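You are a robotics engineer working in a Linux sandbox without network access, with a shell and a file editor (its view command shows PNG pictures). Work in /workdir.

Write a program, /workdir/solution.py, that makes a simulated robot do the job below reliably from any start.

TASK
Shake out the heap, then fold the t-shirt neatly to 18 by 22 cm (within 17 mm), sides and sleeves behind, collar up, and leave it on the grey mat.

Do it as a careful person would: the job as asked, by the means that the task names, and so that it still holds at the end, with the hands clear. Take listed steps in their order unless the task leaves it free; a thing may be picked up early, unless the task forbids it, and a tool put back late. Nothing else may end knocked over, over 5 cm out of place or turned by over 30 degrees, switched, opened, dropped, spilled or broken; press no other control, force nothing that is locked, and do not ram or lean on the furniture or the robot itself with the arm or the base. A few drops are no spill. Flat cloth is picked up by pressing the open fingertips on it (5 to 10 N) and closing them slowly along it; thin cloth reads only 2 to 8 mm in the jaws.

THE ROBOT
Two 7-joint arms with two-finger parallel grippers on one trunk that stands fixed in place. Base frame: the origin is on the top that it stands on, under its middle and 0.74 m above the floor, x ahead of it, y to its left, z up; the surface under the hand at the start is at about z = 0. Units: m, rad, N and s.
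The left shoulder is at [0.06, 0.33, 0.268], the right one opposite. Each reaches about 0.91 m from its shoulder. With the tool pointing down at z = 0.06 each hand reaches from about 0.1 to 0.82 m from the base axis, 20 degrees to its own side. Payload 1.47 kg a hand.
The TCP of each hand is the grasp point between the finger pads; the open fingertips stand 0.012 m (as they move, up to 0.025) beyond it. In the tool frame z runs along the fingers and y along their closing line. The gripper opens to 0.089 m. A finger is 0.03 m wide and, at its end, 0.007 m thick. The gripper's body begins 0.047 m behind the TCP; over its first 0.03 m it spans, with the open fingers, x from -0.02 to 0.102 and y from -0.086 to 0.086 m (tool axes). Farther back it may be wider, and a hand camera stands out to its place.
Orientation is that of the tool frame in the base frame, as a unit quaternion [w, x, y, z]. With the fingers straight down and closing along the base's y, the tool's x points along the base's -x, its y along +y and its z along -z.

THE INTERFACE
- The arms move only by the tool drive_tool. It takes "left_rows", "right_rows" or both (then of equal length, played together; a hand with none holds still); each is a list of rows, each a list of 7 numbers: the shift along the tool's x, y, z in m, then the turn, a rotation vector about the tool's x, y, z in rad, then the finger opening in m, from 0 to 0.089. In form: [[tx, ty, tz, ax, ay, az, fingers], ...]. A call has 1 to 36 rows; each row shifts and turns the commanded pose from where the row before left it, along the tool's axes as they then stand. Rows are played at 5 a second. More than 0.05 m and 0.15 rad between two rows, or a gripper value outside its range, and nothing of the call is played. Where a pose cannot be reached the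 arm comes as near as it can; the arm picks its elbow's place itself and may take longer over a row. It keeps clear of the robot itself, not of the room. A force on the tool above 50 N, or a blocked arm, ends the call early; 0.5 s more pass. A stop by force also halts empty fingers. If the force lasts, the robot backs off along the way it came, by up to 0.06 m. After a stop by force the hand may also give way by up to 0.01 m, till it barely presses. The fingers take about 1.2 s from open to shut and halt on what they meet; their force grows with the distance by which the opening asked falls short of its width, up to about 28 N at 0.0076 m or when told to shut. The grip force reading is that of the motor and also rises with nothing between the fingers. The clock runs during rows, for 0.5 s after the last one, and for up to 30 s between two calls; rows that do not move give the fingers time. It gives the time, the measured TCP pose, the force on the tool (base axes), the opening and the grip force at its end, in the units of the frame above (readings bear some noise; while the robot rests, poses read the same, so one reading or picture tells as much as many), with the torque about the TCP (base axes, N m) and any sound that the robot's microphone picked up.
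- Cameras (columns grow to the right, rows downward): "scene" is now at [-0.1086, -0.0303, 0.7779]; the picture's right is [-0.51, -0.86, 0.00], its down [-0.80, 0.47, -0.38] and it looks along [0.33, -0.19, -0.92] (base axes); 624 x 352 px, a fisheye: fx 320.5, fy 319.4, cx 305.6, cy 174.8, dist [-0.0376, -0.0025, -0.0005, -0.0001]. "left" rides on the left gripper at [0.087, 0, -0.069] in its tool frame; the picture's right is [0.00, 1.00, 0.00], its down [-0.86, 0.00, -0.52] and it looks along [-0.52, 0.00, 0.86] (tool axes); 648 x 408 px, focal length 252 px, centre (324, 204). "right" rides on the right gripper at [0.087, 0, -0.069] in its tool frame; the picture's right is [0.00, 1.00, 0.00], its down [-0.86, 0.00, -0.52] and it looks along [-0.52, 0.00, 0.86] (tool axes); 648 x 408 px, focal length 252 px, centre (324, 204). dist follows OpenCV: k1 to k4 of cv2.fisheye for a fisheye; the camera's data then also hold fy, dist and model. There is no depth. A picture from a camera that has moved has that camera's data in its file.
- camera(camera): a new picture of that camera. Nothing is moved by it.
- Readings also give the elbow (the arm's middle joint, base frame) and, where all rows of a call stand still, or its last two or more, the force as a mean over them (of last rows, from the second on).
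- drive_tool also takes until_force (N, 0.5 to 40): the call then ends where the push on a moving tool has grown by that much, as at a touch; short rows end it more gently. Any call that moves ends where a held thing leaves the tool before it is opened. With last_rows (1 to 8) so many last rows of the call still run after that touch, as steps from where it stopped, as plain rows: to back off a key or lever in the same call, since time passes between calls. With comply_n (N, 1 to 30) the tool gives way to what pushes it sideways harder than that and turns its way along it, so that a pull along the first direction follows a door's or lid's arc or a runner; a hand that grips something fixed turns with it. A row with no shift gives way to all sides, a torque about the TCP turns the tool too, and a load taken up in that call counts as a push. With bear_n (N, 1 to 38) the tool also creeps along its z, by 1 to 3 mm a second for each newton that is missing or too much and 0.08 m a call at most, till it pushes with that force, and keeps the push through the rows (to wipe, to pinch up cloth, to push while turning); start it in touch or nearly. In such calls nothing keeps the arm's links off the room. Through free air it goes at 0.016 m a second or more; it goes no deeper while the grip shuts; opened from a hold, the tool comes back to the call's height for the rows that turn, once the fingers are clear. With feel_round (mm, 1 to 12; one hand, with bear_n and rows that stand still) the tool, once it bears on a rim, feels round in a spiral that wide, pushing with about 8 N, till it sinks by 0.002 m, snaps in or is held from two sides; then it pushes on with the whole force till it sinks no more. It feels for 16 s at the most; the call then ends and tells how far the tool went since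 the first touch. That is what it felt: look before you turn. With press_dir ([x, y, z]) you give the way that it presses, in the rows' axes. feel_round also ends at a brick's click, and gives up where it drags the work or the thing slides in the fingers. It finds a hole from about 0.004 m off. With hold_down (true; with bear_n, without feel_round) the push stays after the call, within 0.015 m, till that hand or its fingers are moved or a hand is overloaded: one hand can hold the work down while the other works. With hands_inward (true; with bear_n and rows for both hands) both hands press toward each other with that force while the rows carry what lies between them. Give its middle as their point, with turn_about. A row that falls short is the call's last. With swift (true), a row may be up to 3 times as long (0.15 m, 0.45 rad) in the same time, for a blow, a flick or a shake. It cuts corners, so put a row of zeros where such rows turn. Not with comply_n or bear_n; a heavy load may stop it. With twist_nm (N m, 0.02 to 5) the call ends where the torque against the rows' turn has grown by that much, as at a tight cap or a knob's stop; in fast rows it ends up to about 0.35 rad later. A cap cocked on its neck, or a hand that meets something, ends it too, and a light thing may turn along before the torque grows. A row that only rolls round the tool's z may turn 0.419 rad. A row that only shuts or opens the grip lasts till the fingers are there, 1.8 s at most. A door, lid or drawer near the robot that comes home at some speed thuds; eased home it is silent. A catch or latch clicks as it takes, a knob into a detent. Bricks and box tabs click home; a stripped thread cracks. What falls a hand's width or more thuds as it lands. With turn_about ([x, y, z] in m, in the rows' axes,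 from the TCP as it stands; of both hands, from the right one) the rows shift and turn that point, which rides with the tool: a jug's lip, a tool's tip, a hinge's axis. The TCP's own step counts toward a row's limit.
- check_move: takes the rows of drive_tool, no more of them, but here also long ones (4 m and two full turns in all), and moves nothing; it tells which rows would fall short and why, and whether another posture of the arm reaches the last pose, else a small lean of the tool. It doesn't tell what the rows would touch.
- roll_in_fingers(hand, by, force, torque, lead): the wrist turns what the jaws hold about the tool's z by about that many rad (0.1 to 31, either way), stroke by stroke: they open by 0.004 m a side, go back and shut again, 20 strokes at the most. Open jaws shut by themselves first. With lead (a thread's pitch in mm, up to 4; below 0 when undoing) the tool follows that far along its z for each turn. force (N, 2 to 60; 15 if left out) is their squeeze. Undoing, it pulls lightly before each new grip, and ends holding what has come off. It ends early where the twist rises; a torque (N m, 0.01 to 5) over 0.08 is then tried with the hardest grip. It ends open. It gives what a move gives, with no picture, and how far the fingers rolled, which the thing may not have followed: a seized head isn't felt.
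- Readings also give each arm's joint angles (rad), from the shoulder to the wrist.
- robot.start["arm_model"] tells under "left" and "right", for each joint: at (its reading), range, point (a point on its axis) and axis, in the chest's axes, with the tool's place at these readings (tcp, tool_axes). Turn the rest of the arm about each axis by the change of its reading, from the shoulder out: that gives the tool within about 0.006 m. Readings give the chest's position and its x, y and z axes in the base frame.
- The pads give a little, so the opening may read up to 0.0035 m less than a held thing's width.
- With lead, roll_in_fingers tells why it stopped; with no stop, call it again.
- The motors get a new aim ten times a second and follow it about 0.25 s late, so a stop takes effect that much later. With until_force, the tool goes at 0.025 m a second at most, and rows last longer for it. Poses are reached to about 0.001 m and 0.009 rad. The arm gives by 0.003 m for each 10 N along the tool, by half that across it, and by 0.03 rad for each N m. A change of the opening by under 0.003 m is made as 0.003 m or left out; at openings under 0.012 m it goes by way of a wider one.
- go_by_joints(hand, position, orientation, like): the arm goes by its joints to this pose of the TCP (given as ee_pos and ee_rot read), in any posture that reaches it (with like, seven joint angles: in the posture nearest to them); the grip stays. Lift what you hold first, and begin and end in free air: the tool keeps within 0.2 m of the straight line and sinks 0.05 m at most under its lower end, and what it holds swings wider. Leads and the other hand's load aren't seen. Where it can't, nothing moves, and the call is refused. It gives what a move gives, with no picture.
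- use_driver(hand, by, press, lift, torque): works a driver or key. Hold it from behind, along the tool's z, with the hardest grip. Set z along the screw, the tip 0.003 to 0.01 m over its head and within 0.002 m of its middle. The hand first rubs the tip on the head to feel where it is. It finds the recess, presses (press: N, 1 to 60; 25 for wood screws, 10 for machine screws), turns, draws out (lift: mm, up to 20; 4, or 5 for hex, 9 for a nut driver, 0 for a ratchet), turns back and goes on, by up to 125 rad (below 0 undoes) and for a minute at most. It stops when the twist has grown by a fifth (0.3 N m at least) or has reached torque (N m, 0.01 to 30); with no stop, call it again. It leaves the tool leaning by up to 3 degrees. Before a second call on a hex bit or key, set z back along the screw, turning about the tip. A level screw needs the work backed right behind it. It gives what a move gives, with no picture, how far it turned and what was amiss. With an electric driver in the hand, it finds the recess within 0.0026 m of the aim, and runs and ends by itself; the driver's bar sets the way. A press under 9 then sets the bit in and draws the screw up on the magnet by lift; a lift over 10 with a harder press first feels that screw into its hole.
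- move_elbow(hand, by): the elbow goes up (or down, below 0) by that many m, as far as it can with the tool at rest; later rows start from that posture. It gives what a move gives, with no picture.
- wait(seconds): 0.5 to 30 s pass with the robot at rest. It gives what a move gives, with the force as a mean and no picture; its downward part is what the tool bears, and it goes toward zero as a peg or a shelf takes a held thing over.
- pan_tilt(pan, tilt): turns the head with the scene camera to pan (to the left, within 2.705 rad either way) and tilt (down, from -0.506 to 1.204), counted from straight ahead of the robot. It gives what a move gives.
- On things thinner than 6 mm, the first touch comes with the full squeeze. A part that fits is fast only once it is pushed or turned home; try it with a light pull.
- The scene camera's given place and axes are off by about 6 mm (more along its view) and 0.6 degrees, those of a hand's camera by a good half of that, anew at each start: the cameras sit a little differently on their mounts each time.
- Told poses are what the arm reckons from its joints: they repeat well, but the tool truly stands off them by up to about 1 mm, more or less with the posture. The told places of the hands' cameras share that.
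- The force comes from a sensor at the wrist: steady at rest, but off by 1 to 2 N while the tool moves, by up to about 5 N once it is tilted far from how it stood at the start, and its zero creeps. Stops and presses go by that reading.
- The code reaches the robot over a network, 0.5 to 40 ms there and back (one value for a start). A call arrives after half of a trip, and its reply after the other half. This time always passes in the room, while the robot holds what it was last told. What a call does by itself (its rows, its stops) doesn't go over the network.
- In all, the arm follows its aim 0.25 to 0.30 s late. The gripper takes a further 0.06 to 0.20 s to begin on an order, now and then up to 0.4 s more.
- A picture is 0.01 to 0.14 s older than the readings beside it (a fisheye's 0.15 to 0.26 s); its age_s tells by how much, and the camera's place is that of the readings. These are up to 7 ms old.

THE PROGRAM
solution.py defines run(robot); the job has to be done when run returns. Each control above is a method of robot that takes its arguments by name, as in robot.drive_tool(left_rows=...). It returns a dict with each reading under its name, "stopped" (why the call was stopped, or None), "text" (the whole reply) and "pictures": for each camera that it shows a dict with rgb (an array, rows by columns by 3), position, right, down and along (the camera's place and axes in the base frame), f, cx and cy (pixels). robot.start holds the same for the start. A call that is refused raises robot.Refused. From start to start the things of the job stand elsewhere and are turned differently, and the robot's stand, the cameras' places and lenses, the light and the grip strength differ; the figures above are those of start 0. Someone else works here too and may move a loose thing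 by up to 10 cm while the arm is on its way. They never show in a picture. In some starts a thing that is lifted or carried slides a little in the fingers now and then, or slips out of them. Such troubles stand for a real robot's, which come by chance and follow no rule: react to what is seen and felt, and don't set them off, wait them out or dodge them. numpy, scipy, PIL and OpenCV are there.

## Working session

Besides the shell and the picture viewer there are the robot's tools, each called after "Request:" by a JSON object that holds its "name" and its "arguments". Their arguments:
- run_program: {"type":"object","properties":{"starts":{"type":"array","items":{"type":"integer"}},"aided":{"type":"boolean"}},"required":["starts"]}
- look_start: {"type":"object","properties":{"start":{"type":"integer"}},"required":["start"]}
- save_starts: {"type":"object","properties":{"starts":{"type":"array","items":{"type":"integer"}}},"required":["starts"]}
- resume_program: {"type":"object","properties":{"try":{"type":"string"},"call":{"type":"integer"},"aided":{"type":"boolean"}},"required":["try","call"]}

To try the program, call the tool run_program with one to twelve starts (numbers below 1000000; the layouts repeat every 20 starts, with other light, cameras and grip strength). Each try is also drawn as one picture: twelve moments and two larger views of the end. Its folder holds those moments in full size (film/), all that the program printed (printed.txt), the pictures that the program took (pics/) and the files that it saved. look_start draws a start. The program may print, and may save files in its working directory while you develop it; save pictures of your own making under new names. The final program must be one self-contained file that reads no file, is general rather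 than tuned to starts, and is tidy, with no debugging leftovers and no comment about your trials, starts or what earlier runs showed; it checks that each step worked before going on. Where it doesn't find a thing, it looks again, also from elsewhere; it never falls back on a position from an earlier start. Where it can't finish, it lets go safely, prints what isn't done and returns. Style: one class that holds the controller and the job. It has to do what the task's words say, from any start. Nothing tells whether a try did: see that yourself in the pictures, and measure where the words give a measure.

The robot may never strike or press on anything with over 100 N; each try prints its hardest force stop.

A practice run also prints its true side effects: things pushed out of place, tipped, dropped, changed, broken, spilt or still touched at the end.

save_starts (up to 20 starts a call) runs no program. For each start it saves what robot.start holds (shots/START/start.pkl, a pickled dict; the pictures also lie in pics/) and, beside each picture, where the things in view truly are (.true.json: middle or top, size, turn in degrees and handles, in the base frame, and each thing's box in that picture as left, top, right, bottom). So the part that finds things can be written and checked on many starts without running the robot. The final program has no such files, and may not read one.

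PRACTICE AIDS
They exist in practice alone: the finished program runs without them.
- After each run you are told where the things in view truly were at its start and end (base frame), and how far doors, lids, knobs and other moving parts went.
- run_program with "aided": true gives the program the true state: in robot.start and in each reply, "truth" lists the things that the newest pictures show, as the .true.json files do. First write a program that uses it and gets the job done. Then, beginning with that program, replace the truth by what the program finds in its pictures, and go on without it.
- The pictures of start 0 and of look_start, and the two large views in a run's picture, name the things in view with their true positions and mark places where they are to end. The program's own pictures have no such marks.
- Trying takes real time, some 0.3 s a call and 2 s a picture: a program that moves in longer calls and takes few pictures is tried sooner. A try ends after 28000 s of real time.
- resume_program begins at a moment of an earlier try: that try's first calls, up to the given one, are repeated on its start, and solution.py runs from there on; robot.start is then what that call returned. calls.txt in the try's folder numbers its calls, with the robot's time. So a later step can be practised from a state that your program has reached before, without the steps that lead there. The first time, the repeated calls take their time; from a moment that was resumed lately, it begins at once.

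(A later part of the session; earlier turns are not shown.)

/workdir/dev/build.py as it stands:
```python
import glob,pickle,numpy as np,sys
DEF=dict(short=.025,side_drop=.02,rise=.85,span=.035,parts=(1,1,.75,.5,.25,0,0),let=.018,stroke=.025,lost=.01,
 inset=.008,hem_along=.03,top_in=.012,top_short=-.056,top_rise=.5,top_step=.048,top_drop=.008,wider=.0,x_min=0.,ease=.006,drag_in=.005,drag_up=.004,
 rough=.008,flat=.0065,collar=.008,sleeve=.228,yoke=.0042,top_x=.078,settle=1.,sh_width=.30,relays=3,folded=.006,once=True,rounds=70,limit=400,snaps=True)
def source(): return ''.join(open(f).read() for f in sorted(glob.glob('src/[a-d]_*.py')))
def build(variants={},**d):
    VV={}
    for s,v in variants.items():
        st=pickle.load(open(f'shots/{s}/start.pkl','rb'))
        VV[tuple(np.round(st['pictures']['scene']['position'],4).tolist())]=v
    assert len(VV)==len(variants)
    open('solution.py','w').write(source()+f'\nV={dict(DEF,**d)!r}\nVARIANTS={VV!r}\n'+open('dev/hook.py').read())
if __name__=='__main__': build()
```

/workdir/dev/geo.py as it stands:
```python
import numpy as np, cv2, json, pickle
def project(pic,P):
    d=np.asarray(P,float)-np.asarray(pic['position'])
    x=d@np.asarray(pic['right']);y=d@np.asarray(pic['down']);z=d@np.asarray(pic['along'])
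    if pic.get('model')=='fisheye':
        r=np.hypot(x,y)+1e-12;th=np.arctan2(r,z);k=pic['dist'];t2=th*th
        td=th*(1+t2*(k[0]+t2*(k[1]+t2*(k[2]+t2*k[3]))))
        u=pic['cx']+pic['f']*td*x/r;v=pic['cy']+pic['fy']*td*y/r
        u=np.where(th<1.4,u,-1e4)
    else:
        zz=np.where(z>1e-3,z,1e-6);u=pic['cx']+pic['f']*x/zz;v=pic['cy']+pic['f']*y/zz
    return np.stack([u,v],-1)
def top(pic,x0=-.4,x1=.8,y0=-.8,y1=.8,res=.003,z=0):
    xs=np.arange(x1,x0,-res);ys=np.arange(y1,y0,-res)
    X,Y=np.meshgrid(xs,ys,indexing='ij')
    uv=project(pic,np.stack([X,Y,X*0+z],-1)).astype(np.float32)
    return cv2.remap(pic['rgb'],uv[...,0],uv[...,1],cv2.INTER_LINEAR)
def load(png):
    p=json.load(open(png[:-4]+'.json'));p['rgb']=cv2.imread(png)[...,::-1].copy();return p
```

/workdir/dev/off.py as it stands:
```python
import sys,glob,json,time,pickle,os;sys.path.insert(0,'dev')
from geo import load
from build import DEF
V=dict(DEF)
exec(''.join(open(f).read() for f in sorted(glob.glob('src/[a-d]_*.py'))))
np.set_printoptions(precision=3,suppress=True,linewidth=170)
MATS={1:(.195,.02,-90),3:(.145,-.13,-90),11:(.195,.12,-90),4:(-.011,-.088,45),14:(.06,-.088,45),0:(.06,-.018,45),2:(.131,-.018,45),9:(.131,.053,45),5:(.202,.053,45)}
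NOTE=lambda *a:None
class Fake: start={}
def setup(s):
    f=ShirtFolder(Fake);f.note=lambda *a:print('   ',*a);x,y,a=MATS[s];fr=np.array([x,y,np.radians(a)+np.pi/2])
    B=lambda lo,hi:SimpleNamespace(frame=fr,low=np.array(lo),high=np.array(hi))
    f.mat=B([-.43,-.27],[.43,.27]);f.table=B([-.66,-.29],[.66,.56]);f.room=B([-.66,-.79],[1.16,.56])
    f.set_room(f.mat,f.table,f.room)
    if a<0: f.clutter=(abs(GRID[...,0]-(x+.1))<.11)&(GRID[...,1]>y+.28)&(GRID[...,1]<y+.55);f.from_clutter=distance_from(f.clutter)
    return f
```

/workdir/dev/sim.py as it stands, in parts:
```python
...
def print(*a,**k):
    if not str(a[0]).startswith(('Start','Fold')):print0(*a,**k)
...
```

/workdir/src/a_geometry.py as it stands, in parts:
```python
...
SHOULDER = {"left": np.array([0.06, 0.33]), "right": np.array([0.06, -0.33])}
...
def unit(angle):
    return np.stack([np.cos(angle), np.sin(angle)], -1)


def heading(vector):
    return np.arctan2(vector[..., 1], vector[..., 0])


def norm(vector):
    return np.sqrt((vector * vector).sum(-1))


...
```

Request:
{"name": "run_program", "arguments": {"starts": [110,112,113,115,116,117,118,119,121,123,124,125]}}

```text
start 110: the program ran to its end; ended at 283 s after 158 calls; force stops 0; side effects: none; picture: runs/032_start110/film.png
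truly, at the start (base frame, m): grey mat top [0.131, 0.053, 0.0], turned 45.0 degrees; yellow t-shirt middle [0.383, 0.498, 0.032], its own corners (two of the hem, then the upper outer ends) [[0.332, 0.436, 0.001], [0.377, 0.494, 0.001], [0.489, 0.462, 0.001], [0.291, 0.511, 0.001]], the middle of its top edge [0.459, 0.541, 0.005], 20% lying open
truly, at the end (base frame, m): grey mat top [0.131, 0.053, 0.0], turned 45.0 degrees; yellow t-shirt middle [0.264, 0.046, 0.012], its own corners (two of the hem, then the upper outer ends) [[0.212, -0.024, 0.009], [0.195, 0.029, 0.008], [0.256, -0.006, 0.009], [0.2, 0.07, 0.016]], the middle of its top edge [0.173, -0.037, 0.003], 28% lying open
t279.2 r2313 p45 travel 0.1042 0.0180 t282.9 r2318 p45 end

start 112: the program ran to its end; ended at 321 s after 166 calls; force stops 0; side effects: none; picture: runs/032_start112/film.png
truly, at the start (base frame, m): grey mat top [0.195, 0.12, 0.0], turned -90.0 degrees; yellow t-shirt middle [0.339, -0.371, 0.032], its own corners (two of the hem, then the upper outer ends) [[0.337, -0.291, 0.001], [0.342, -0.364, 0.001], [0.237, -0.414, 0.001], [0.417, -0.319, 0.001]], the middle of its top edge [0.311, -0.453, 0.005], 20% lying open
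truly, at the end (base frame, m): grey mat top [0.195, 0.12, 0.0], turned -90.0 degrees; yellow t-shirt middle [0.306, 0.018, 0.013], its own corners (two of the hem, then the upper outer ends) [[0.233, -0.028, 0.009], [0.221, 0.027, 0.013], [0.286, -0.047, 0.015], [0.275, 0.056, 0.015]], the middle of its top edge [0.226, -0.002, 0.024], 26% lying open; tea towel middle [0.296, 0.533, 0.017], its own corners [[0.334, 0.661, 0.001], [0.306, 0.568, 0.001], [0.186, 0.441, 0.001], [0.399, 0.477, 0.001]], 30% lying open
t315.4 r2671 p44 travel 0.1604 0.0180 t321.1 r2679 p44 end

start 113: the program ran to its end; ended at 560 s after 289 calls; force stops 0; side effects: tee is still touched; picture: runs/032_start113/film.png
truly, at the start (base frame, m): grey mat top [0.131, 0.053, 0.0], turned 45.0 degrees; yellow t-shirt middle [0.404, 0.534, 0.032], its own corners (two of the hem, then the upper outer ends) [[0.373, 0.461, 0.001], [0.399, 0.53, 0.001], [0.515, 0.531, 0.001], [0.311, 0.521, 0.001]], the middle of its top edge [0.465, 0.597, 0.005], 20% lying open
truly, at the end (base frame, m): grey mat top [0.131, 0.053, 0.0], turned 45.0 degrees; yellow t-shirt middle [0.247, 0.1, 0.307], its own corners (two of the hem, then the upper outer ends) [[0.35, 0.013, 0.079], [0.113, 0.193, 0.096], [0.073, 0.195, 0.429], [0.372, -0.043, 0.389]], the middle of its top edge [0.291, 0.12, 0.438], 17% lying open
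Folding anew: its front isn't up
Starting over: stopped in row 4 (right hand): the held thing left the tool; the commanded pose is now the measured one
t560.4 r3935 p69 LIMIT t560.4 r3935 p69 end

start 115: the program ran to its end; ended at 391 s after 211 calls; force stops 0; side effects: none; picture: runs/032_start115/film.png
truly, at the start (base frame, m): grey mat top [0.131, 0.053, 0.0], turned 45.0 degrees; yellow t-shirt middle [0.416, 0.545, 0.032], its own corners (two of the hem, then the upper outer ends) [[0.353, 0.496, 0.001], [0.409, 0.543, 0.001], [0.511, 0.487, 0.001], [0.329, 0.578, 0.001]], the middle of its top edge [0.499, 0.57, 0.005], 20% lying open
truly, at the end (base frame, m): grey mat top [0.131, 0.053, 0.0], turned 45.0 degrees; yellow t-shirt middle [0.283, 0.012, 0.013], its own corners (two of the hem, then the upper outer ends) [[0.225, -0.038, 0.01], [0.195, 0.01, 0.008], [0.287, -0.035, 0.009], [0.235, 0.022, 0.012]], the middle of its top edge [0.183, -0.043, 0.002], 28% lying open
t385.5 r2995 p57 travel 0.0877 0.0180 t390.9 r3000 p57 end

start 116: the program ran to its end; ended at 564 s after 289 calls; force stops 0; side effects: none; picture: runs/032_start116/film.png
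truly, at the start (base frame, m): grey mat top [0.06, -0.088, 0.0], turned 45.0 degrees; yellow t-shirt middle [0.359, 0.391, 0.032], its own corners (two of the hem, then the upper outer ends) [[0.305, 0.333, 0.001], [0.353, 0.388, 0.001], [0.462, 0.349, 0.001], [0.268, 0.41, 0.001]], the middle of its top edge [0.438, 0.429, 0.005], 21% lying open
truly, at the end (base frame, m): grey mat top [0.06, -0.088, 0.0], turned 45.0 degrees; yellow t-shirt middle [0.425, 0.055, 0.008], its own corners (two of the hem, then the upper outer ends) [[0.241, -0.078, 0.017], [0.217, -0.011, 0.011], [0.527, 0.063, 0.028], [0.516, 0.119, 0.012]], the middle of its top edge [0.599, 0.147, 0.002], 53% lying open
Folding anew: it measures 17.5 by 19.8 cm
Starting over: stopped in row 4 (right hand): the held thing left the tool; the commanded pose is now the measured one
t563.9 r4061 p78 LIMIT t563.9 r4061 p78 end

start 117: the program ran to its end; ended at 301 s after 168 calls; force stops 0; side effects: none; picture: runs/032_start117/film.png
truly, at the start (base frame, m): grey mat top [0.131, -0.018, 0.0], turned 45.0 degrees; yellow t-shirt middle [0.39, 0.45, 0.032], its own corners (two of the hem, then the upper outer ends) [[0.331, 0.397, 0.001], [0.384, 0.448, 0.001], [0.49, 0.4, 0.001], [0.301, 0.477, 0.001]], the middle of its top edge [0.472, 0.482, 0.005], 20% lying open
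truly, at the end (base frame, m): grey mat top [0.131, -0.018, 0.0], turned 45.0 degrees; yellow t-shirt middle [0.286, -0.022, 0.014], its own corners (two of the hem, then the upper outer ends) [[0.24, -0.103, 0.014], [0.216, -0.042, 0.013], [0.254, -0.059, 0.012], [0.255, 0.001, 0.02]], the middle of its top edge [0.214, -0.118, 0.002], 28% lying open
t297.7 r2487 p52 travel 0.1012 0.0180 t301.3 r2492 p52 end

start 118: the program ran to its end; ended at 550 s after 315 calls; force stops 0; side effects: none; picture: runs/032_start118/film.png
truly, at the start (base frame, m): grey mat top [-0.011, -0.088, 0.0], turned 45.0 degrees; yellow t-shirt middle [0.335, 0.353, 0.032], its own corners (two of the hem, then the upper outer ends) [[0.275, 0.3, 0.001], [0.328, 0.351, 0.001], [0.434, 0.302, 0.001], [0.245, 0.38, 0.001]], the middle of its top edge [0.416, 0.384, 0.005], 20% lying open
truly, at the end (base frame, m): grey mat top [-0.011, -0.088, 0.0], turned 45.0 degrees; yellow t-shirt middle [0.271, 0.007, 0.012], its own corners (two of the hem, then the upper outer ends) [[0.22, -0.05, 0.009], [0.198, -0.007, 0.009], [0.278, -0.037, 0.009], [0.214, 0.02, 0.013]], the middle of its top edge [0.181, -0.062, 0.002], 27% lying open
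t545.1 r3883 p67 travel 0.1338 0.0180 t550.5 r3890 p67 end

start 119: the program ran to its end; ended at 365 s after 183 calls; force stops 0; side effects: none; picture: runs/032_start119/film.png
truly, at the start (base frame, m): grey mat top [0.195, 0.02, 0.0], turned -90.0 degrees; yellow t-shirt middle [0.349, -0.516, 0.032], its own corners (two of the hem, then the upper outer ends) [[0.365, -0.438, 0.001], [0.353, -0.51, 0.001], [0.24, -0.535, 0.001], [0.437, -0.484, 0.001]], the middle of its top edge [0.303, -0.59, 0.005], 21% lying open
truly, at the end (base frame, m): grey mat top [0.195, 0.02, 0.0], turned -90.0 degrees; yellow t-shirt middle [0.316, -0.054, 0.013], its own corners (two of the hem, then the upper outer ends) [[0.237, -0.054, 0.012], [0.256, 0.003, 0.009], [0.297, -0.088, 0.03], [0.312, -0.064, 0.018]], the middle of its top edge [0.194, -0.01, 0.003], 29% lying open; tea towel middle [0.295, 0.433, 0.017], its own corners [[0.334, 0.561, 0.001], [0.306, 0.468, 0.001], [0.186, 0.341, 0.001], [0.399, 0.377, 0.001]], 30% lying open
t359.9 r2705 p47 travel 0.1704 0.0180 t365.2 r2711 p47 end

start 121: the program ran to its end; ended at 563 s after 277 calls; force stops 0; side effects: none; picture: runs/032_start121/film.png
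truly, at the start (base frame, m): grey mat top [0.195, 0.02, 0.0], turned -90.0 degrees; yellow t-shirt middle [0.336, -0.485, 0.032], its own corners (two of the hem, then the upper outer ends) [[0.345, -0.406, 0.001], [0.339, -0.479, 0.001], [0.228, -0.513, 0.001], [0.421, -0.446, 0.001]], the middle of its top edge [0.296, -0.562, 0.005], 20% lying open
truly, at the end (base frame, m): grey mat top [0.195, 0.02, 0.0], turned -90.0 degrees; yellow t-shirt middle [0.265, -0.11, 0.012], its own corners (two of the hem, then the upper outer ends) [[0.299, -0.396, 0.015], [0.395, -0.181, 0.002], [0.212, 0.116, 0.01], [0.366, -0.062, 0.003]], the middle of its top edge [0.197, 0.019, 0.002], 36% lying open; tea towel middle [0.295, 0.433, 0.017], its own corners [[0.334, 0.561, 0.001], [0.306, 0.468, 0.001], [0.186, 0.341, 0.001], [0.399, 0.377, 0.001]], 30% lying open
t562.7 r4175 p44 LIMIT t562.7 r4175 p44 end

start 123: the program ran to its end; ended at 562 s after 275 calls; force stops 0; side effects: tee is still touched; picture: runs/032_start123/film.png
truly, at the start (base frame, m): grey mat top [0.145, -0.13, 0.0], turned -90.0 degrees; yellow t-shirt middle [0.197, -0.62, 0.032], its own corners (two of the hem, then the upper outer ends) [[0.181, -0.542, 0.001], [0.198, -0.613, 0.001], [0.103, -0.68, 0.001], [0.265, -0.556, 0.001]], the middle of its top edge [0.183, -0.706, 0.005], 21% lying open; tea towel middle [0.246, 0.283, 0.017], its own corners [[0.284, 0.411, 0.001], [0.256, 0.318, 0.001], [0.136, 0.191, 0.001], [0.349, 0.227, 0.001]], 30% lying open
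truly, at the end (base frame, m): grey mat top [0.145, -0.13, 0.0], turned -90.0 degrees; yellow t-shirt middle [0.296, -0.204, 0.175], its own corners (two of the hem, then the upper outer ends) [[0.432, -0.203, 0.181], [0.336, -0.245, 0.421], [0.341, -0.153, 0.132], [0.237, -0.107, 0.002]], the middle of its top edge [0.336, -0.238, 0.024], 13% lying open; tea towel middle [0.246, 0.283, 0.017], its own corners [[0.284, 0.411, 0.001], [0.256, 0.318, 0.001], [0.136, 0.191, 0.001], [0.349, 0.227, 0.001]], 30% lying open
Starting over: stopped in row 4 (left hand): the held thing left the tool; the commanded pose is now the measured one
t561.6 r4336 p41 LIMIT t561.6 r4336 p41 end

start 124: the program ran to its end; ended at 382 s after 218 calls; force stops 0; side effects: none; picture: runs/032_start124/film.png
truly, at the start (base frame, m): grey mat top [-0.011, -0.088, 0.0], turned 45.0 degrees; yellow t-shirt middle [0.323, 0.336, 0.032], its own corners (two of the hem, then the upper outer ends) [[0.264, 0.284, 0.001], [0.317, 0.334, 0.001], [0.422, 0.285, 0.001], [0.234, 0.364, 0.001]], the middle of its top edge [0.405, 0.367, 0.005], 21% lying open
truly, at the end (base frame, m): grey mat top [-0.011, -0.088, 0.0], turned 45.0 degrees; yellow t-shirt middle [0.23, 0.086, 0.012], its own corners (two of the hem, then the upper outer ends) [[0.178, 0.021, 0.009], [0.152, 0.083, 0.007], [0.201, 0.038, 0.008], [0.199, 0.123, 0.013]], the middle of its top edge [0.132, 0.017, 0.002], 29% lying open
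t377.1 r2940 p57 travel 0.1369 0.0180 t381.5 r2946 p57 end

start 125: the program ran to its end; ended at 308 s after 170 calls; force stops 0; side effects: none; picture: runs/032_start125/film.png
truly, at the start (base frame, m): grey mat top [0.202, 0.053, 0.0], turned 45.0 degrees; yellow t-shirt middle [0.478, 0.517, 0.032], its own corners (two of the hem, then the upper outer ends) [[0.407, 0.482, 0.001], [0.471, 0.517, 0.001], [0.56, 0.442, 0.001], [0.399, 0.568, 0.001]], the middle of its top edge [0.565, 0.526, 0.005], 20% lying open
truly, at the end (base frame, m): grey mat top [0.202, 0.053, 0.0], turned 45.0 degrees; yellow t-shirt middle [0.277, 0.017, 0.013], its own corners (two of the hem, then the upper outer ends) [[0.23, -0.03, 0.009], [0.22, 0.014, 0.009], [0.254, -0.019, 0.008], [0.23, 0.04, 0.02]], the middle of its top edge [0.167, -0.04, 0.002], 28% lying open
Starting over: stopped in row 11 (left hand): the arm was blocked (forearm on something outside); the commanded pose is now the measured one
t303.4 r2367 p46 travel 0.0517 0.0180 t308.5 r2374 p46 end
```

```bash
cd /workdir && python3 dev/seq.py 032; grep -c leant runs/032_*/trace.txt | grep -v :0; N=6 python3 dev/el2.py 032; python3 dev/fin.py 032
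```

```text
110 : [20 y84] ti-140 [48U y50] en-10 [89U w89 H] di-8 [122 y37] sh46 [182 w30 c24,19 s250,248 SIDE1 r35 DRAG r27 SIDE-1 r24 HALF FINAL(279: 0.1862 0.2325 0.9304 864 0.0733)
112 : [20 y84] ti28 [48 y41] en-1 [85 H] di0 [123 y35] sh16 missr [166 w45 c8,8 s217,214] sh15 [202 w48 c6,-3 s242,213] sh14 [238 w36 c9,14 s245,244 SIDE-1 r38 SIDE1 r37 HALF FINAL(315: 0.1823 0.2142 0.9226 834 0.0497)
113 : [20 y84] ti-140 [47 y57] en-7 [81U H] di-8 [114 w85 y24] sh53 [176 w31 c18,22 s242,242 SIDE1 r31 DRAG r27 SIDE-1 r24 DRAG r35 HALF missr FINAL(300: 0.1852 0.2336 0.9025 37 0.0394) [300 y73] ti-143 !(stopped in row 4 (right hand): the held thing) [334 y69] ti-140 [369U y55] en-7 [405U y68] ti-139 [438U y51] en0 [482 y35] di-7 [522 y40] sh53
115 : [20 y84] ti57 [52U y65] en-8 [86U w80 y30] ti50 [122U y66] en-9 [160 y33] sh52 [219 w31 c24,20 s207,246] sh52 [274 w36 c18,20 s241,235 SIDE1 r46 DRAG r37 SIDE-1 r26 DRAG r26 HALF missr FINAL(385: 0.1918 0.2210 0.9200 854 0.0269)
116 : [20 y85] ti-141 [48 y59] en-16 [87U H] di-16 [128 w82 y24] sh36 [194 w20 c17,20 s244,246 SIDE1 r32 DRAG r25 SIDE-1 r42 HALF FINAL(297: 0.1792 0.2021 0.9208 762 0.0960) [297U y78] ti33 !(stopped in row 4 (right hand): the held thing) [330U y77] ti-146 [358 y58] ti31 [392 y50] en-17 [426 w81 y20] sh39 missr [493 w47 c10,11 s228,252 SIDE1 r44 SIDE-1 r37 DRAG r39 HALF
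117 : [20 y85] ti-149 [46 y66] en-11 [81U w75 H] di-12 [118 w86 y36] sh48 [177 w28 c23,17 s246,245 SIDE1 r58 DRAG r49 SIDE-1 r33 DRAG r30 HALF FINAL(297: 0.1910 0.2221 0.9096 773 0.0515)
118 : [20 y85] ti-142 [46U y53] en-10 [80U H] di-10 [113 y33] sh46 [172 w30 c21,23 s166,238] sh46 [226 w38 c18,22 s203,243] sh52 [281 w33 c21,20 s204,245] di-10 [317 y30] sh50 [378 w69 c18,22 s247,168] sh47 [432 w32 c23,19 s244,224 SIDE1 r36 DRAG r31 SIDE-1 r29 DRAG r28 HALF FINAL(545: 0.1858 0.2263 0.8998 851 0.0390)
119 : [24 y83] ti31 [56 y34] en0 [98U y35] ti157 [126 y60] en3 [168 w83 y25] sh10 [210 w21 c22,17 s245,220] sh-14 [248 w30 c15,14 s212,223] sh-16 [285 w34 c14,14 s211,224 SIDE-1 r33 SIDE1 r29 HALF FINAL(359: 0.1947 0.2318 0.9311 885 0.0380)
121 : [22 y84] ti30 [54 y44] en2 [93U w89 y33] ti31 [119U y58] en6 [165U y69] en14 [217 y30] sh11 [253 w77 c21,17 s206,201] sh9 [288 w80 H] di3 [332 w77 y51] en15 [376 y68] en15 [408 y70] ti29 [436 y72] en2 [480 y68] ti29 [511 y67] en13 [559 y66] ti30
123 : [24 y84] ti27 [59U y49] en8 [101 H] di5 [135 w85 y19] sh-8 missl [188U H] ti44 [218U y61] en11 [266U w85 y63] en-1 [305U y65] ti77 [336 y56] en9 [375U y41] ti27 [414 y52] en5 !(stopped in row 4 (left hand): the held thing ) [459 y53] ti-129 [492 y64] en6 [539U y58] ti-119
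124 : [20 y85] ti48 [47U y65] en-8 [79U w88 y34] ti48 [113U y68] en-9 [150 w87 y34] sh52 [204 w28 c21,19 s246,211] sh52 [259 w36 c19,18 s236,251 SIDE1 r40 DRAG r30 SIDE-1 r33 DRAG r46 HALF FINAL(377: 0.1910 0.2267 0.9118 850 0.0217)
125 : [20 y84] ti-145 [47U y41] en-13 [86U H] di-11 !(stopped in row 11 (left hand): the arm was bl) [105U H] di-12 [139 y39] sh47 [201 w24 c20,20 s248,248 SIDE1 r29 DRAG r26 SIDE-1 r23 HALF missr FINAL(303: 0.1798 0.2326 0.9335 600 0.0740)
runs/032_start125/trace.txt:1
d 0.116 dir  118 l 032_start125 t91.6 drive_tool out -0.132 aside 0.097 [0.283 0.397 0.134] [ 0.19 -0.74 -0.5   2.86 -0.36  1.08 -1.03] BLOCK
d 0.116 dir  118 l 032_start125 t92.9 drive_tool out -0.132 aside 0.097 [0.283 0.397 0.134] [ 0.19 -0.74 -0.5   2.86 -0.36  1.08 -1.03] 
d 0.137 dir   94 l 032_start123 t382.8 drive_tool out -0.012 aside 0.062 [0.475 0.298 0.325] [ 0.9  -0.32 -0.71  2.   -0.18  1.36  0.12] 
d 0.139 dir -172 l 032_start116 t180.2 go_by_joints out -0.126 aside -0.005 [0.155 0.203 0.32 ] [ 0.9  -0.61  0.03  2.32  0.    1.99 -0.05] 
d 0.139 dir  178 l 032_start116 t181.8 drive_tool out -0.125 aside 0.019 [0.179 0.22  0.287] [ 0.86 -0.62 -0.09  2.41 -0.02  1.9  -0.17] 
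d 0.141 dir  117 l 032_start125 t109.7 drive_tool out -0.139 aside 0.068 [0.265 0.398 0.121] [ 0.01 -0.71 -0.36  2.91 -0.26  1.06 -1.24] 
032_start110 pinch [0.398 0.396] top0 0.437 hem 0.002 lo [-42. -42. -47. -39. -37.] min -54 hi [176. 181. 184.] x -101 94 0.1862 0.2325 0.9304
032_start112 pinch [0.399 0.385] top0 0.427 hem 0.001 lo [-20. -23.  -3. -17. -20.] min -24 hi [189. 190. 188.] x -90 93 0.1823 0.2142 0.9226
032_start113 pinch [0.401 0.404] top0 0.431 hem 0.006 lo [-15. -28. -27. -41. -36.] min -45 hi [188. 190. 184.] x -89 96 0.1852 0.2336 0.9025
032_start115 pinch [0.397 0.386] top0 0.428 hem 0.004 lo [-10. -23. -22. -32. -16.] min -32 hi [196. 191. 182.] x -90 107 0.1918 0.2210 0.9200
032_start116 pinch [0.377 0.375] top0 0.431 hem 0.004 lo [  0. -20. -11. -17.  -6.] min -20 hi [178. 180. 179.] x -86 96 0.1792 0.2021 0.9208
032_start117 pinch [0.402 0.407] top0 0.432 hem 0.001 lo [-46. -48. -47. -32. -18.] min -53 hi [161. 172. 171.] x -114 95 0.1910 0.2221 0.9096
032_start118 pinch [0.403 0.383] top0 0.429 hem 0.002 lo [-25. -45. -37. -33. -26.] min -51 hi [174. 177. 176.] x -97 91 0.1858 0.2263 0.8998
032_start119 pinch [0.407 0.393] top0 0.426 hem 0.004 lo [-30. -39. -40. -35. -27.] min -43 hi [188. 189. 187.] x -95 101 0.1947 0.2318 0.9311
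032_start124 pinch [0.381 0.401] top0 0.425 hem 0.002 lo [-21. -29. -36. -39. -38.] min -44 hi [180. 182. 181.] x -95 98 0.1910 0.2267 0.9118
032_start125 pinch [0.391 0.401] top0 0.432 hem 0.001 lo [-32. -46. -47. -46. -34.] min -55 hi [176. 179. 180.] x -89 93 0.1798 0.2326 0.9335
```

View /workdir/pics/s.png

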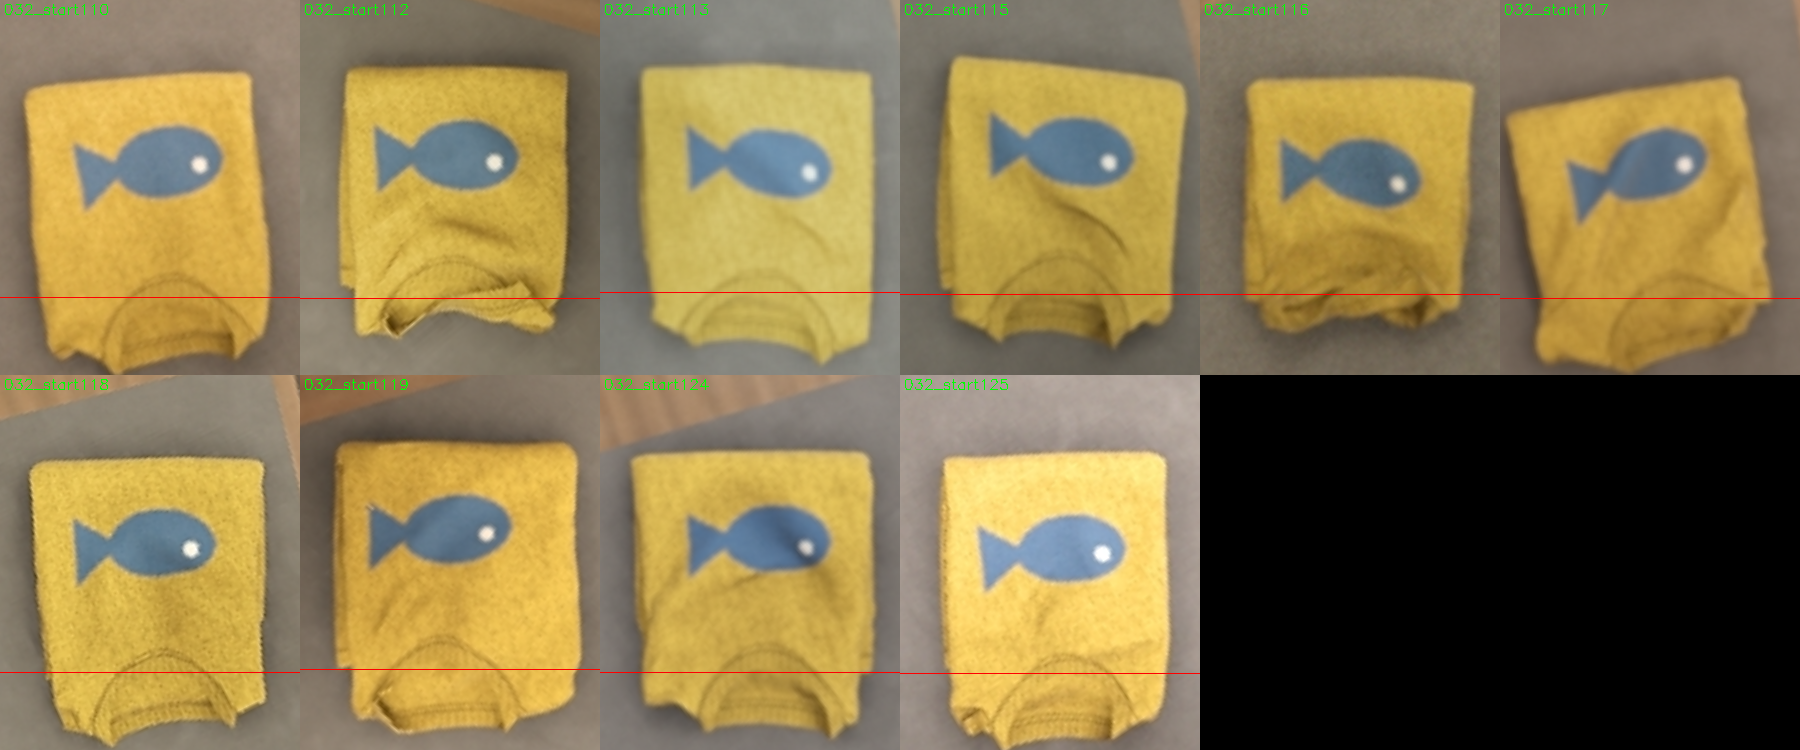

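```bash
cd /workdir && awk '{t=substr($1,2)+0; if(t>=80&&t<=120)print}' runs/032_start125/trace.txt | sed 's/left joints allow[^]]*]//; s/right joints allow[^]]*]//' | cut -c1-330; grep -E "^t(86|105)\..* (diagonal|travel|plan)" runs/032_start125/log.txt | cut -c1-250;  awk '{t=substr($1,2)+0; if(t>=376&&t<=388)print}' runs/032_start123/trace.txt | cut -c1-230; python3 dev/lk2.py 8 .0026 032_121 032_123
```

```text
t81.1 drive_tool n19 l [0.283 0.428 0.032] el [0.017 0.335 0.563] q [-0.21 -0.31 -0.27  3.04 -0.2   0.41  1.05] f [-0.5 -1.7  0. ] | r [ 0.163 -0.072  0.033] el [ 0.061 -0.332  0.566] q [ 1.22 -0.18 -0.04  2.93 -0.02  0.4  -0.14] f [ 0.6  1.6 -0.6] ::  
t82.1 drive_tool n2 l [0.284 0.428 0.033] el [0.016 0.334 0.562] q [-0.22 -0.31 -0.26  3.04 -0.2   0.42  1.06] f [-0.1  0.1  0.1] | r [ 0.165 -0.07   0.032] el [ 0.063 -0.329  0.566] q [ 1.23 -0.17 -0.04  2.92 -0.01  0.39 -0.15] f [-0.4  0.1 -0.3] ::  
t83.2 drive_tool n3 l [0.283 0.427 0.12 ] el [-0.088  0.312  0.525] q [-0.21 -0.7  -0.23  2.95 -0.2   0.88  1.07] f [0.2 0.5 0.3] | r [ 0.165 -0.07   0.119] el [ 0.033 -0.422  0.55 ] q [ 1.25 -0.5  -0.07  2.85 -0.04  0.8  -0.12] f [ 0.1 -0.1 -0.2] ::  
t86.2 drive_tool n12 l [0.471 0.351 0.299] el [0.046 0.349 0.565] q [ 0.26 -0.23 -0.28  2.07 -0.06  1.3   0.01] f [-0.1  0.1  0.2] | r [0.323 0.098 0.519] el [ 0.08  -0.3    0.563] q [ 1.1  -0.05 -0.08  1.37 -0.01  1.49  0.  ] f [-0.1  0.1 -0.6] ::  
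t91.6 drive_tool n11 l [0.283 0.397 0.134] el [-0.094  0.385  0.516] q [ 0.19 -0.74 -0.5   2.86 -0.36  1.08 -1.03] f [-0.2  0.   0. ] | r [ 0.454 -0.014  0.154] el [ 0.131 -0.253  0.547] q [ 0.98  0.19 -0.33  2.05  0.1   0.88 -1.32] f [ 0.  -0.4 -0.5] ::   the left forearm leant on something, up to 68 N hardest press of base, tr
t92.9 drive_tool n2 l [0.283 0.397 0.134] el [-0.094  0.385  0.516] q [ 0.19 -0.74 -0.5   2.86 -0.36  1.08 -1.03] f [-0.2 -0.1  0. ] | r [ 0.455 -0.014  0.154] el [ 0.131 -0.253  0.547] q [ 0.98  0.19 -0.33  2.05  0.1   0.88 -1.32] f [ 0.1 -0.3 -0.6] ::   hardest press of base, trunk or arm so far: 68 N stops so far: 1
t94.2 go_by_joints n0 l [0.283 0.397 0.134] el [-0.073  0.295  0.532] q [-0.26 -0.66 -0.02  2.88 -0.02  1.03 -1.32] f [0.  0.  0.1] :: hardest press of base, trunk or arm so far: 68 N stops so far: 1
t95.2 drive_tool n2 l [0.282 0.397 0.163] el [-0.078  0.295  0.529] q [-0.26 -0.68 -0.03  2.79 -0.02  1.16 -1.32] f [-0.1  0.   0.1] | r [ 0.454 -0.013  0.184] el [ 0.125 -0.263  0.551] q [ 0.98  0.14 -0.32  2.01  0.08  0.96 -1.31] f [ 0.1 -0.3  0.2] ::   hardest press of base, trunk or arm so far: 68 N stops so far: 1
t98.7 drive_tool n15 l [0.471 0.35  0.298] el [0.048 0.309 0.565] q [-0.37 -0.23  0.28  2.07  0.07  1.3  -0.11] f [ 0.4 -0.2 -0.4] | r [ 0.471 -0.35   0.3  ] el [ 0.045 -0.375  0.562] q [ 0.6  -0.28 -0.57  2.07 -0.16  1.31  0.08] f [ 0.3  0.2 -0.3] ::   hardest press of base, trunk or arm so far: 68 N stops so far: 1
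t99.9 go_by_joints n0 l [0.47 0.35 0.3 ] el [0.043 0.331 0.565] q [-0.02 -0.23 -0.02  2.08 -0.    1.29 -0.04] f [-0.3  0.   0. ] :: hardest press of base, trunk or arm so far: 68 N stops so far: 1
t101.3 go_by_joints n0 r [ 0.469 -0.35   0.3  ] el [ 0.043 -0.331  0.565] q [-0.02 -0.23 -0.02  2.08 -0.    1.3  -0.05] f [-0.1  0.  -0.5] :: hardest press of base, trunk or arm so far: 68 N stops so far: 1
t104.1 drive_tool n11 r [0.376 0.025 0.443] el [ 0.044 -0.316  0.565] q [ 0.38 -0.2   0.37  1.7   0.16  1.36 -0.11] f [ 0.2 -0.3 -0.9] ::  hardest press of base, trunk or arm so far: 68 N stops so far: 1
t105.3 drive_tool n3 r [0.303 0.107 0.48 ] el [ 0.049 -0.307  0.565] q [ 0.48 -0.15  0.52  1.57  0.1   1.35 -0.06] f [-0.6  0.1 -0.2] ::  hardest press of base, trunk or arm so far: 68 N stops so far: 1
t109.7 drive_tool n12 l [0.265 0.398 0.121] el [-0.093  0.351  0.523] q [ 0.01 -0.71 -0.36  2.91 -0.26  1.06 -1.24] f [ 0.  -0.2  0.2] | r [ 0.465 -0.026  0.121] el [ 0.172 -0.272  0.538] q [ 0.35  0.26  0.31  2.05 -0.11  0.85 -1.29] f [ 0.1  0.  -0.3] ::   hardest press of base, trunk or arm so far: 68 N stops so far: 1
t110.8 go_by_joints n0 l [0.266 0.398 0.12 ] el [-0.075  0.292  0.531] q [-0.29 -0.67 -0.04  2.92 -0.03  1.02 -1.43] f [-0.2  0.   0. ] :: hardest press of base, trunk or arm so far: 68 N stops so far: 1
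t112.1 drive_tool n3 l [0.276 0.39  0.035] el [-0.007  0.314  0.558] q [-0.26 -0.41 -0.02  3.11 -0.02  0.44 -1.39] f [ 0.  -0.2  0.3] | r [ 0.466 -0.034  0.034] el [ 0.212 -0.258  0.514] q [ 0.36  0.43  0.27  2.12 -0.19  0.62 -1.25] f [-0.3 -0.1 -0.1] ::   hardest press of base, trunk or arm so far: 68 N stops so far: 1
t115.7 drive_tool n7 l [0.276 0.39  0.027] el [0.006 0.318 0.561] q [-0.25 -0.36 -0.03  3.11 -0.02  0.4  -1.39] f [-0.7 -0.5  5.5] | r [ 0.467 -0.033  0.026] el [ 0.216 -0.257  0.511] q [ 0.36  0.44  0.27  2.12 -0.19  0.59 -1.25] f [ 0.  -0.5  6.5] ::   hardest press of base, trunk or arm so far: 68 N stops so far: 1
t118.8 drive_tool n13 l [0.413 0.388 0.428] el [0.008 0.333 0.561] q [-0.04 -0.35 -0.09  1.81 -0.03  1.68 -1.92] f [-0.1 -0.1 -0.5] | r [ 0.313 -0.068  0.428] el [ 0.003 -0.328  0.56 ] q [ 0.3  -0.35  0.38  1.78  0.13  1.69 -0.68] f [ 0.3  0.  -1.1] ::   hardest press of base, trunk or arm so far: 68 N stops so far: 1
t86.2 r635 p10 plan diagonal [ 0.228  0.18  -0.218] 0.0314 0.0328 0.0336
t86.2 r635 p10 plan diagonal [ 0.234  0.184 -0.204] 0.0334 0.0400 0.0334
t86.2 r635 p10 diagonal {'left': array([ 0.266,  0.398,  0.028, -1.132,  0.   ,  0.   ]), 'right': array([ 0.465, -0.026,  0.028,  2.01 ,  0.   ,  0.   ])} [ 0.234  0.184 -0.204] 0.0334
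t86.2 r635 p10 travel 0.0413 0.0180
t105.3 r668 p11 plan diagonal [ 0.227  0.183 -0.205] 0.0313 0.0327 0.0334
t105.3 r668 p11 plan diagonal [ 0.232  0.188 -0.217] 0.0333 0.0400 0.0333
t105.3 r668 p11 diagonal {'left': array([ 0.265,  0.398,  0.028, -1.131,  0.   ,  0.   ]), 'right': array([ 0.465, -0.026,  0.028,  2.011,  0.   ,  0.   ])} [ 0.232  0.188 -0.217] 0.0333
t105.3 r668 p11 travel 0.0414 0.0180
t378.2 drive_tool n8 l [0.453 0.083 0.421] el [0.081 0.351 0.564] q [ 1.14 -0.19 -0.55  1.7  -0.01  1.42  0.02] f [0.3 0.  0.1] | r [ 0.403 -0.131  0.221] el [ 0.015 -0.277  0.558] q [-0.31 -0.33  0.77  2.3   0.26  1.1  -0.62] f [
t380.1 go_by_joints n0 r [ 0.404 -0.131  0.22 ] el [ 0.049 -0.342  0.565] q [ 0.6  -0.23 -0.07  2.31 -0.02  1.07 -0.39] f [0. 0. 0.] :: 
t381.4 drive_tool n4 l [0.485 0.194 0.372] el [0.073 0.366 0.563] q [ 0.99 -0.22 -0.63  1.84 -0.06  1.39  0.03] f [ 0.   0.1 -0.3] | r [ 0.335 -0.037  0.18 ] el [ 0.06  -0.326  0.566] q [ 0.76 -0.17  0.06  2.37  0.02  0.94 -0.61] 
t382.8 drive_tool n4 l [0.475 0.298 0.325] el [0.053 0.393 0.559] q [ 0.9  -0.32 -0.71  2.   -0.18  1.36  0.12] f [0.2 0.3 0. ] | r [0.237 0.02  0.14 ] el [ 0.059 -0.314  0.565] q [ 0.91 -0.13  0.2   2.46  0.03  0.82 -0.8 ] f [ 0.
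t384.4 go_by_joints n0 l [0.476 0.298 0.324] el [0.045 0.336 0.565] q [ 0.15 -0.23 -0.08  2.01  0.01  1.34 -0.05] f [-0.1  0.2  0.2] :: 
t385.4 drive_tool n2 l [0.469 0.35  0.3  ] el [0.043 0.338 0.565] q [ 0.09 -0.24 -0.13  2.08 -0.03  1.3  -0.02] f [-0.3  0.1  0.1] | r [0.185 0.048 0.12 ] el [ 0.064 -0.299  0.564] q [ 0.98 -0.08  0.27  2.46  0.03  0.75 -0.89] f [
t386.8 drive_tool n3 r [0.189 0.042 0.034] el [ 0.102 -0.246  0.55 ] q [ 0.97  0.15  0.26  2.53 -0.08  0.48 -0.82] f [0. 0. 0.] :: right joints allow a turn about the tool's z of: [4.014, -2.269]
```

View /workdir/pics/s.png

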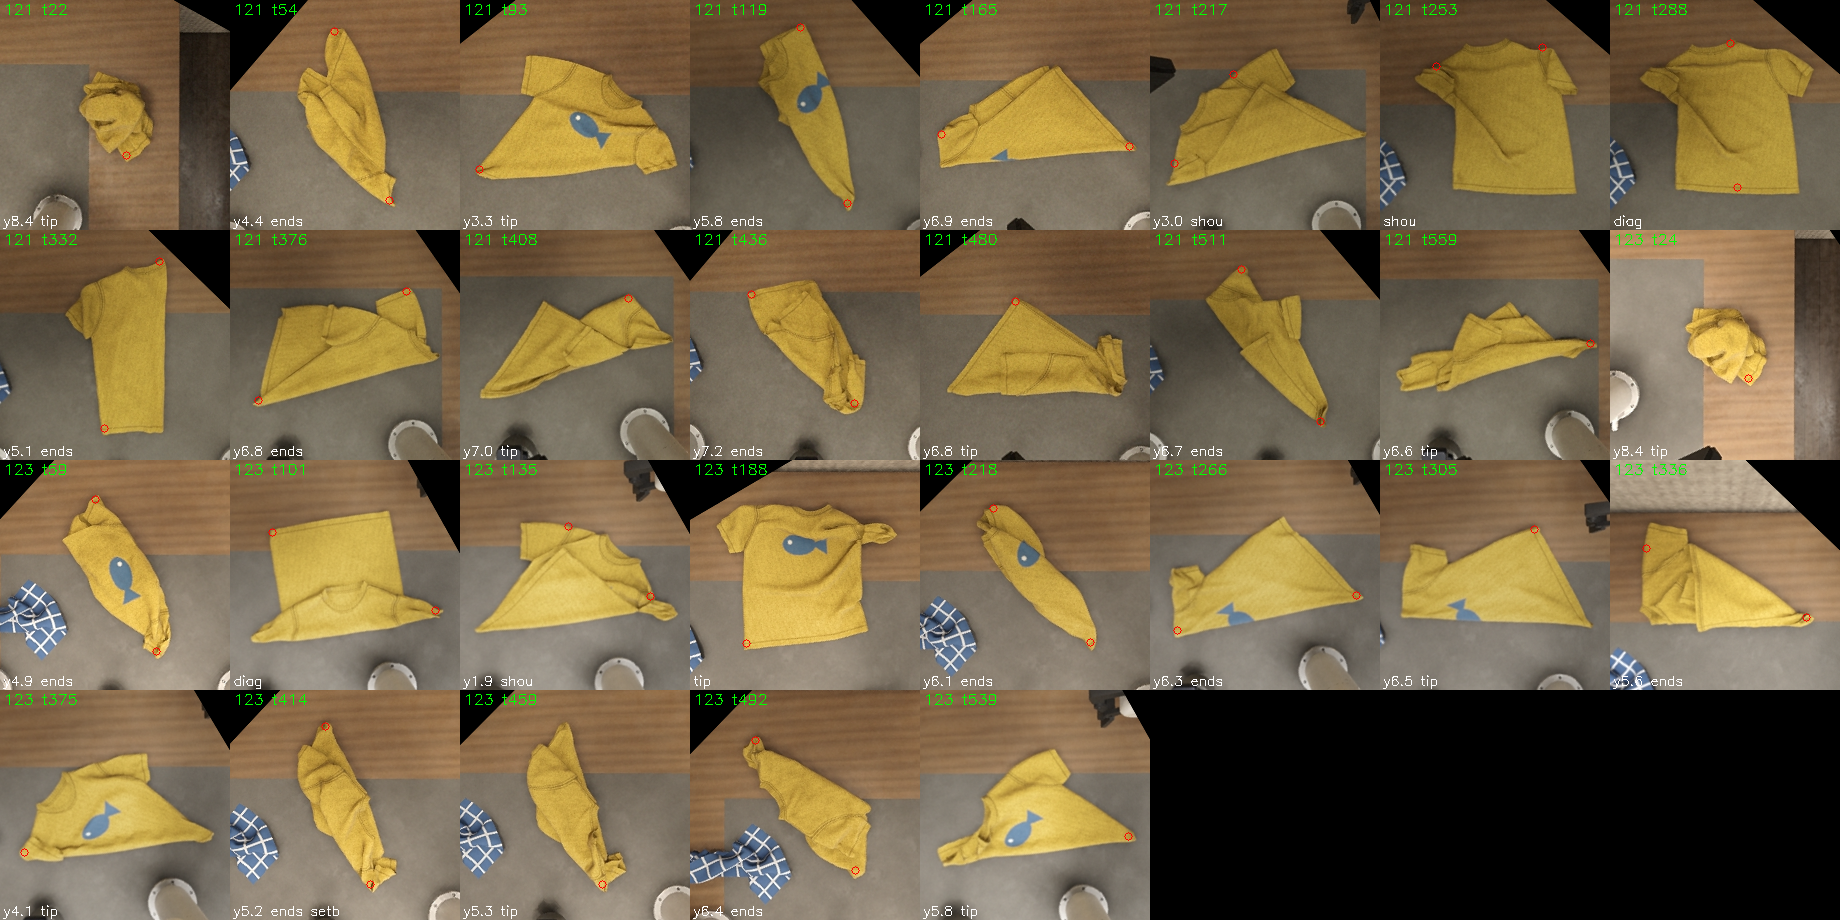

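```bash
cd /workdir && cat > dev/dr3.py <<'E'
import sys;B=sys.argv[1:];exec(open('dev/off.py').read());import re
R=[]
for f in sum([sorted(glob.glob(f'runs/{b}_*/trace.txt')) for b in B],[]):
    last={}
    for l in open(f):
        for k in re.finditer(r'\b([lr]) \[([^\]]*)\] el \[([^\]]*)\] q \[([^\]]*)\] f \[([^\]]*)\]',l):
            h={'l':'left','r':'right'}[k[1]];p,e,q,F=(np.array(k[i].split(),float) for i in(2,3,4,5));b=heading(p[:2]-SHOULDER[h]);sg=-1 if h=='left' else 1
            d=(e[:2]-SHOULDER[h])@unit(b+np.pi/2);t=float(l.split()[0][1:]);o=(e[:2]-SHOULDER[h])@unit(b)
            if h in last and l.split()[1]=='drive_tool':
                b0,q0=last[h];lag=b-sg*q0[0];lag0=b0-sg*q0[0];pred=(.052-o)*np.sin(lag)
                R.append((d-pred,f[5:-10],t,h[0],l.split()[2],d,pred,lag0,lag,b-sg*q[0],b,norm(p[:2]-SHOULDER[h]),p[2],o))
            last[h]=b,q
X=[r for r in R if r[-1]<-.04];print(len(R),len(X),np.quantile([r[0] for r in X],[.005,.05,.5,.95,.995]))
X=[r for r in X if abs(r[5])>abs(r[6]) or r[5]*r[6]<0];X.sort(key=lambda r:-abs(r[0]))
for r in X[:int(os.environ.get('N',30))]:print('x %.3f %s t%.1f %s %s drift %.3f pred %.3f lag0 %.2f lag %.2f true %.2f bear %.2f r,z %.2f,%.2f out %.3f'%r)
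E
N=32 python3 dev/dr3.py 029 032
```

```text
7577 2194 [-0.078 -0.031 -0.     0.026  0.078]
x 0.161 029_start105 t245.3 l n9 drift 0.180 pred 0.019 lag0 0.03 lag 0.18 true 1.06 bear 0.20 r,z 0.33,0.22 out -0.056
x 0.146 029_start105 t232.7 l n9 drift 0.162 pred 0.017 lag0 -0.00 lag 0.15 true 0.99 bear 0.20 r,z 0.33,0.22 out -0.062
x -0.117 029_start100 t162.7 l n20 drift -0.188 pred -0.071 lag0 -0.27 lag -0.77 true -1.21 bear -0.62 r,z 0.14,0.51 out -0.051
x 0.105 029_start103 t268.2 r n15 drift 0.001 pred -0.104 lag0 0.08 lag -0.57 true 0.01 bear -0.70 r,z 0.22,0.12 out -0.140
x 0.100 029_start103 t106.7 r n18 drift 0.076 pred -0.025 lag0 0.48 lag -0.13 true 0.37 bear -0.66 r,z 0.24,0.12 out -0.137
x 0.097 032_start123 t106.3 r n17 drift 0.075 pred -0.021 lag0 0.38 lag -0.11 true 0.38 bear -0.54 r,z 0.23,0.12 out -0.134
x -0.094 032_start117 t86.8 l n16 drift -0.014 pred 0.080 lag0 0.02 lag 0.43 true -0.07 bear 0.46 r,z 0.25,0.12 out -0.141
x -0.085 032_start113 t144.0 l n21 drift -0.143 pred -0.058 lag0 -0.15 lag -0.41 true -0.89 bear -0.58 r,z 0.14,0.51 out -0.094
x -0.078 029_start104 t146.5 l n21 drift -0.137 pred -0.058 lag0 -0.18 lag -0.40 true -0.85 bear -0.59 r,z 0.16,0.51 out -0.099
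x 0.078 029_start108 t621.4 l n12 drift 0.050 pred -0.028 lag0 0.41 lag -0.15 true 0.25 bear -0.51 r,z 0.25,0.12 out -0.134
x -0.078 032_start123 t237.7 r n16 drift -0.150 pred -0.072 lag0 0.02 lag -0.87 true -1.09 bear -0.12 r,z 0.32,0.42 out -0.043
x -0.078 032_start110 t275.9 r n25 drift -0.070 pred 0.008 lag0 0.03 lag 0.05 true -0.46 bear 1.06 r,z 0.36,0.48 out -0.110
x 0.075 032_start113 t482.6 l n15 drift 0.008 pred -0.066 lag0 0.14 lag -0.51 true 0.08 bear -0.29 r,z 0.38,0.52 out -0.084
x 0.073 032_start113 t297.2 l n21 drift 0.114 pred 0.041 lag0 -0.06 lag 0.24 true 0.65 bear -1.01 r,z 0.32,0.43 out -0.118
x -0.072 029_start114 t694.2 l n15 drift -0.014 pred 0.058 lag0 0.06 lag 0.32 true -0.07 bear 0.31 r,z 0.25,0.12 out -0.133
x -0.071 032_start118 t286.2 l n15 drift -0.023 pred 0.048 lag0 0.02 lag 0.25 true -0.12 bear 0.28 r,z 0.23,0.12 out -0.140
x 0.070 032_start123 t270.5 r n12 drift 0.049 pred -0.021 lag0 0.29 lag -0.11 true 0.24 bear -0.45 r,z 0.21,0.12 out -0.139
x 0.070 029_start109 t379.0 l n21 drift 0.103 pred 0.033 lag0 -0.18 lag 0.19 true 0.61 bear -0.94 r,z 0.30,0.47 out -0.120
x -0.070 029_start102 t429.0 l n12 drift -0.005 pred 0.065 lag0 0.03 lag 0.34 true -0.03 bear 0.36 r,z 0.22,0.12 out -0.141
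x 0.069 029_start111 t427.9 l n18 drift 0.025 pred -0.045 lag0 -0.02 lag -0.40 true 0.24 bear -0.69 r,z 0.42,0.48 out -0.063
x -0.068 032_start115 t127.4 r n13 drift -0.005 pred 0.063 lag0 -0.52 lag 0.37 true -0.02 bear 0.84 r,z 0.27,0.14 out -0.123
x -0.068 032_start113 t550.0 l n20 drift -0.104 pred -0.037 lag0 0.17 lag -0.22 true -0.64 bear -0.62 r,z 0.14,0.51 out -0.120
x -0.067 032_start112 t312.2 r n13 drift -0.023 pred 0.043 lag0 0.25 lag 0.23 true -0.14 bear 0.97 r,z 0.34,0.38 out -0.135
x 0.066 029_start111 t603.2 l n13 drift 0.023 pred -0.042 lag0 -0.00 lag -0.22 true 0.13 bear -0.17 r,z 0.24,0.12 out -0.138
x -0.065 029_start104 t181.6 l n14 drift -0.060 pred 0.005 lag0 -0.21 lag 0.03 true -0.29 bear 0.29 r,z 0.22,0.12 out -0.139
x 0.065 029_start104 t365.3 l n20 drift 0.097 pred 0.032 lag0 -0.14 lag 0.19 true 0.58 bear -0.98 r,z 0.30,0.45 out -0.123
x -0.065 029_start101 t472.6 r n15 drift -0.017 pred 0.048 lag0 0.05 lag 0.27 true -0.09 bear 0.17 r,z 0.25,0.12 out -0.131
x -0.064 029_start108 t310.6 r n14 drift -0.060 pred 0.004 lag0 0.08 lag 0.02 true -0.36 bear 1.00 r,z 0.34,0.41 out -0.123
x -0.063 029_start101 t97.9 r n13 drift -0.025 pred 0.038 lag0 0.05 lag 0.20 true -0.12 bear 0.11 r,z 0.24,0.12 out -0.141
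x -0.063 029_start107 t331.0 r n14 drift -0.045 pred 0.018 lag0 0.20 lag 0.09 true -0.26 bear 1.00 r,z 0.34,0.38 out -0.136
x -0.063 029_start105 t334.4 r n24 drift -0.050 pred 0.013 lag0 -0.10 lag 0.12 true -0.42 bear 1.23 r,z 0.31,0.12 out -0.057
x 0.063 029_start107 t100.8 l n15 drift 0.015 pred -0.047 lag0 0.39 lag -0.29 true 0.10 bear -0.63 r,z 0.27,0.12 out -0.111
```

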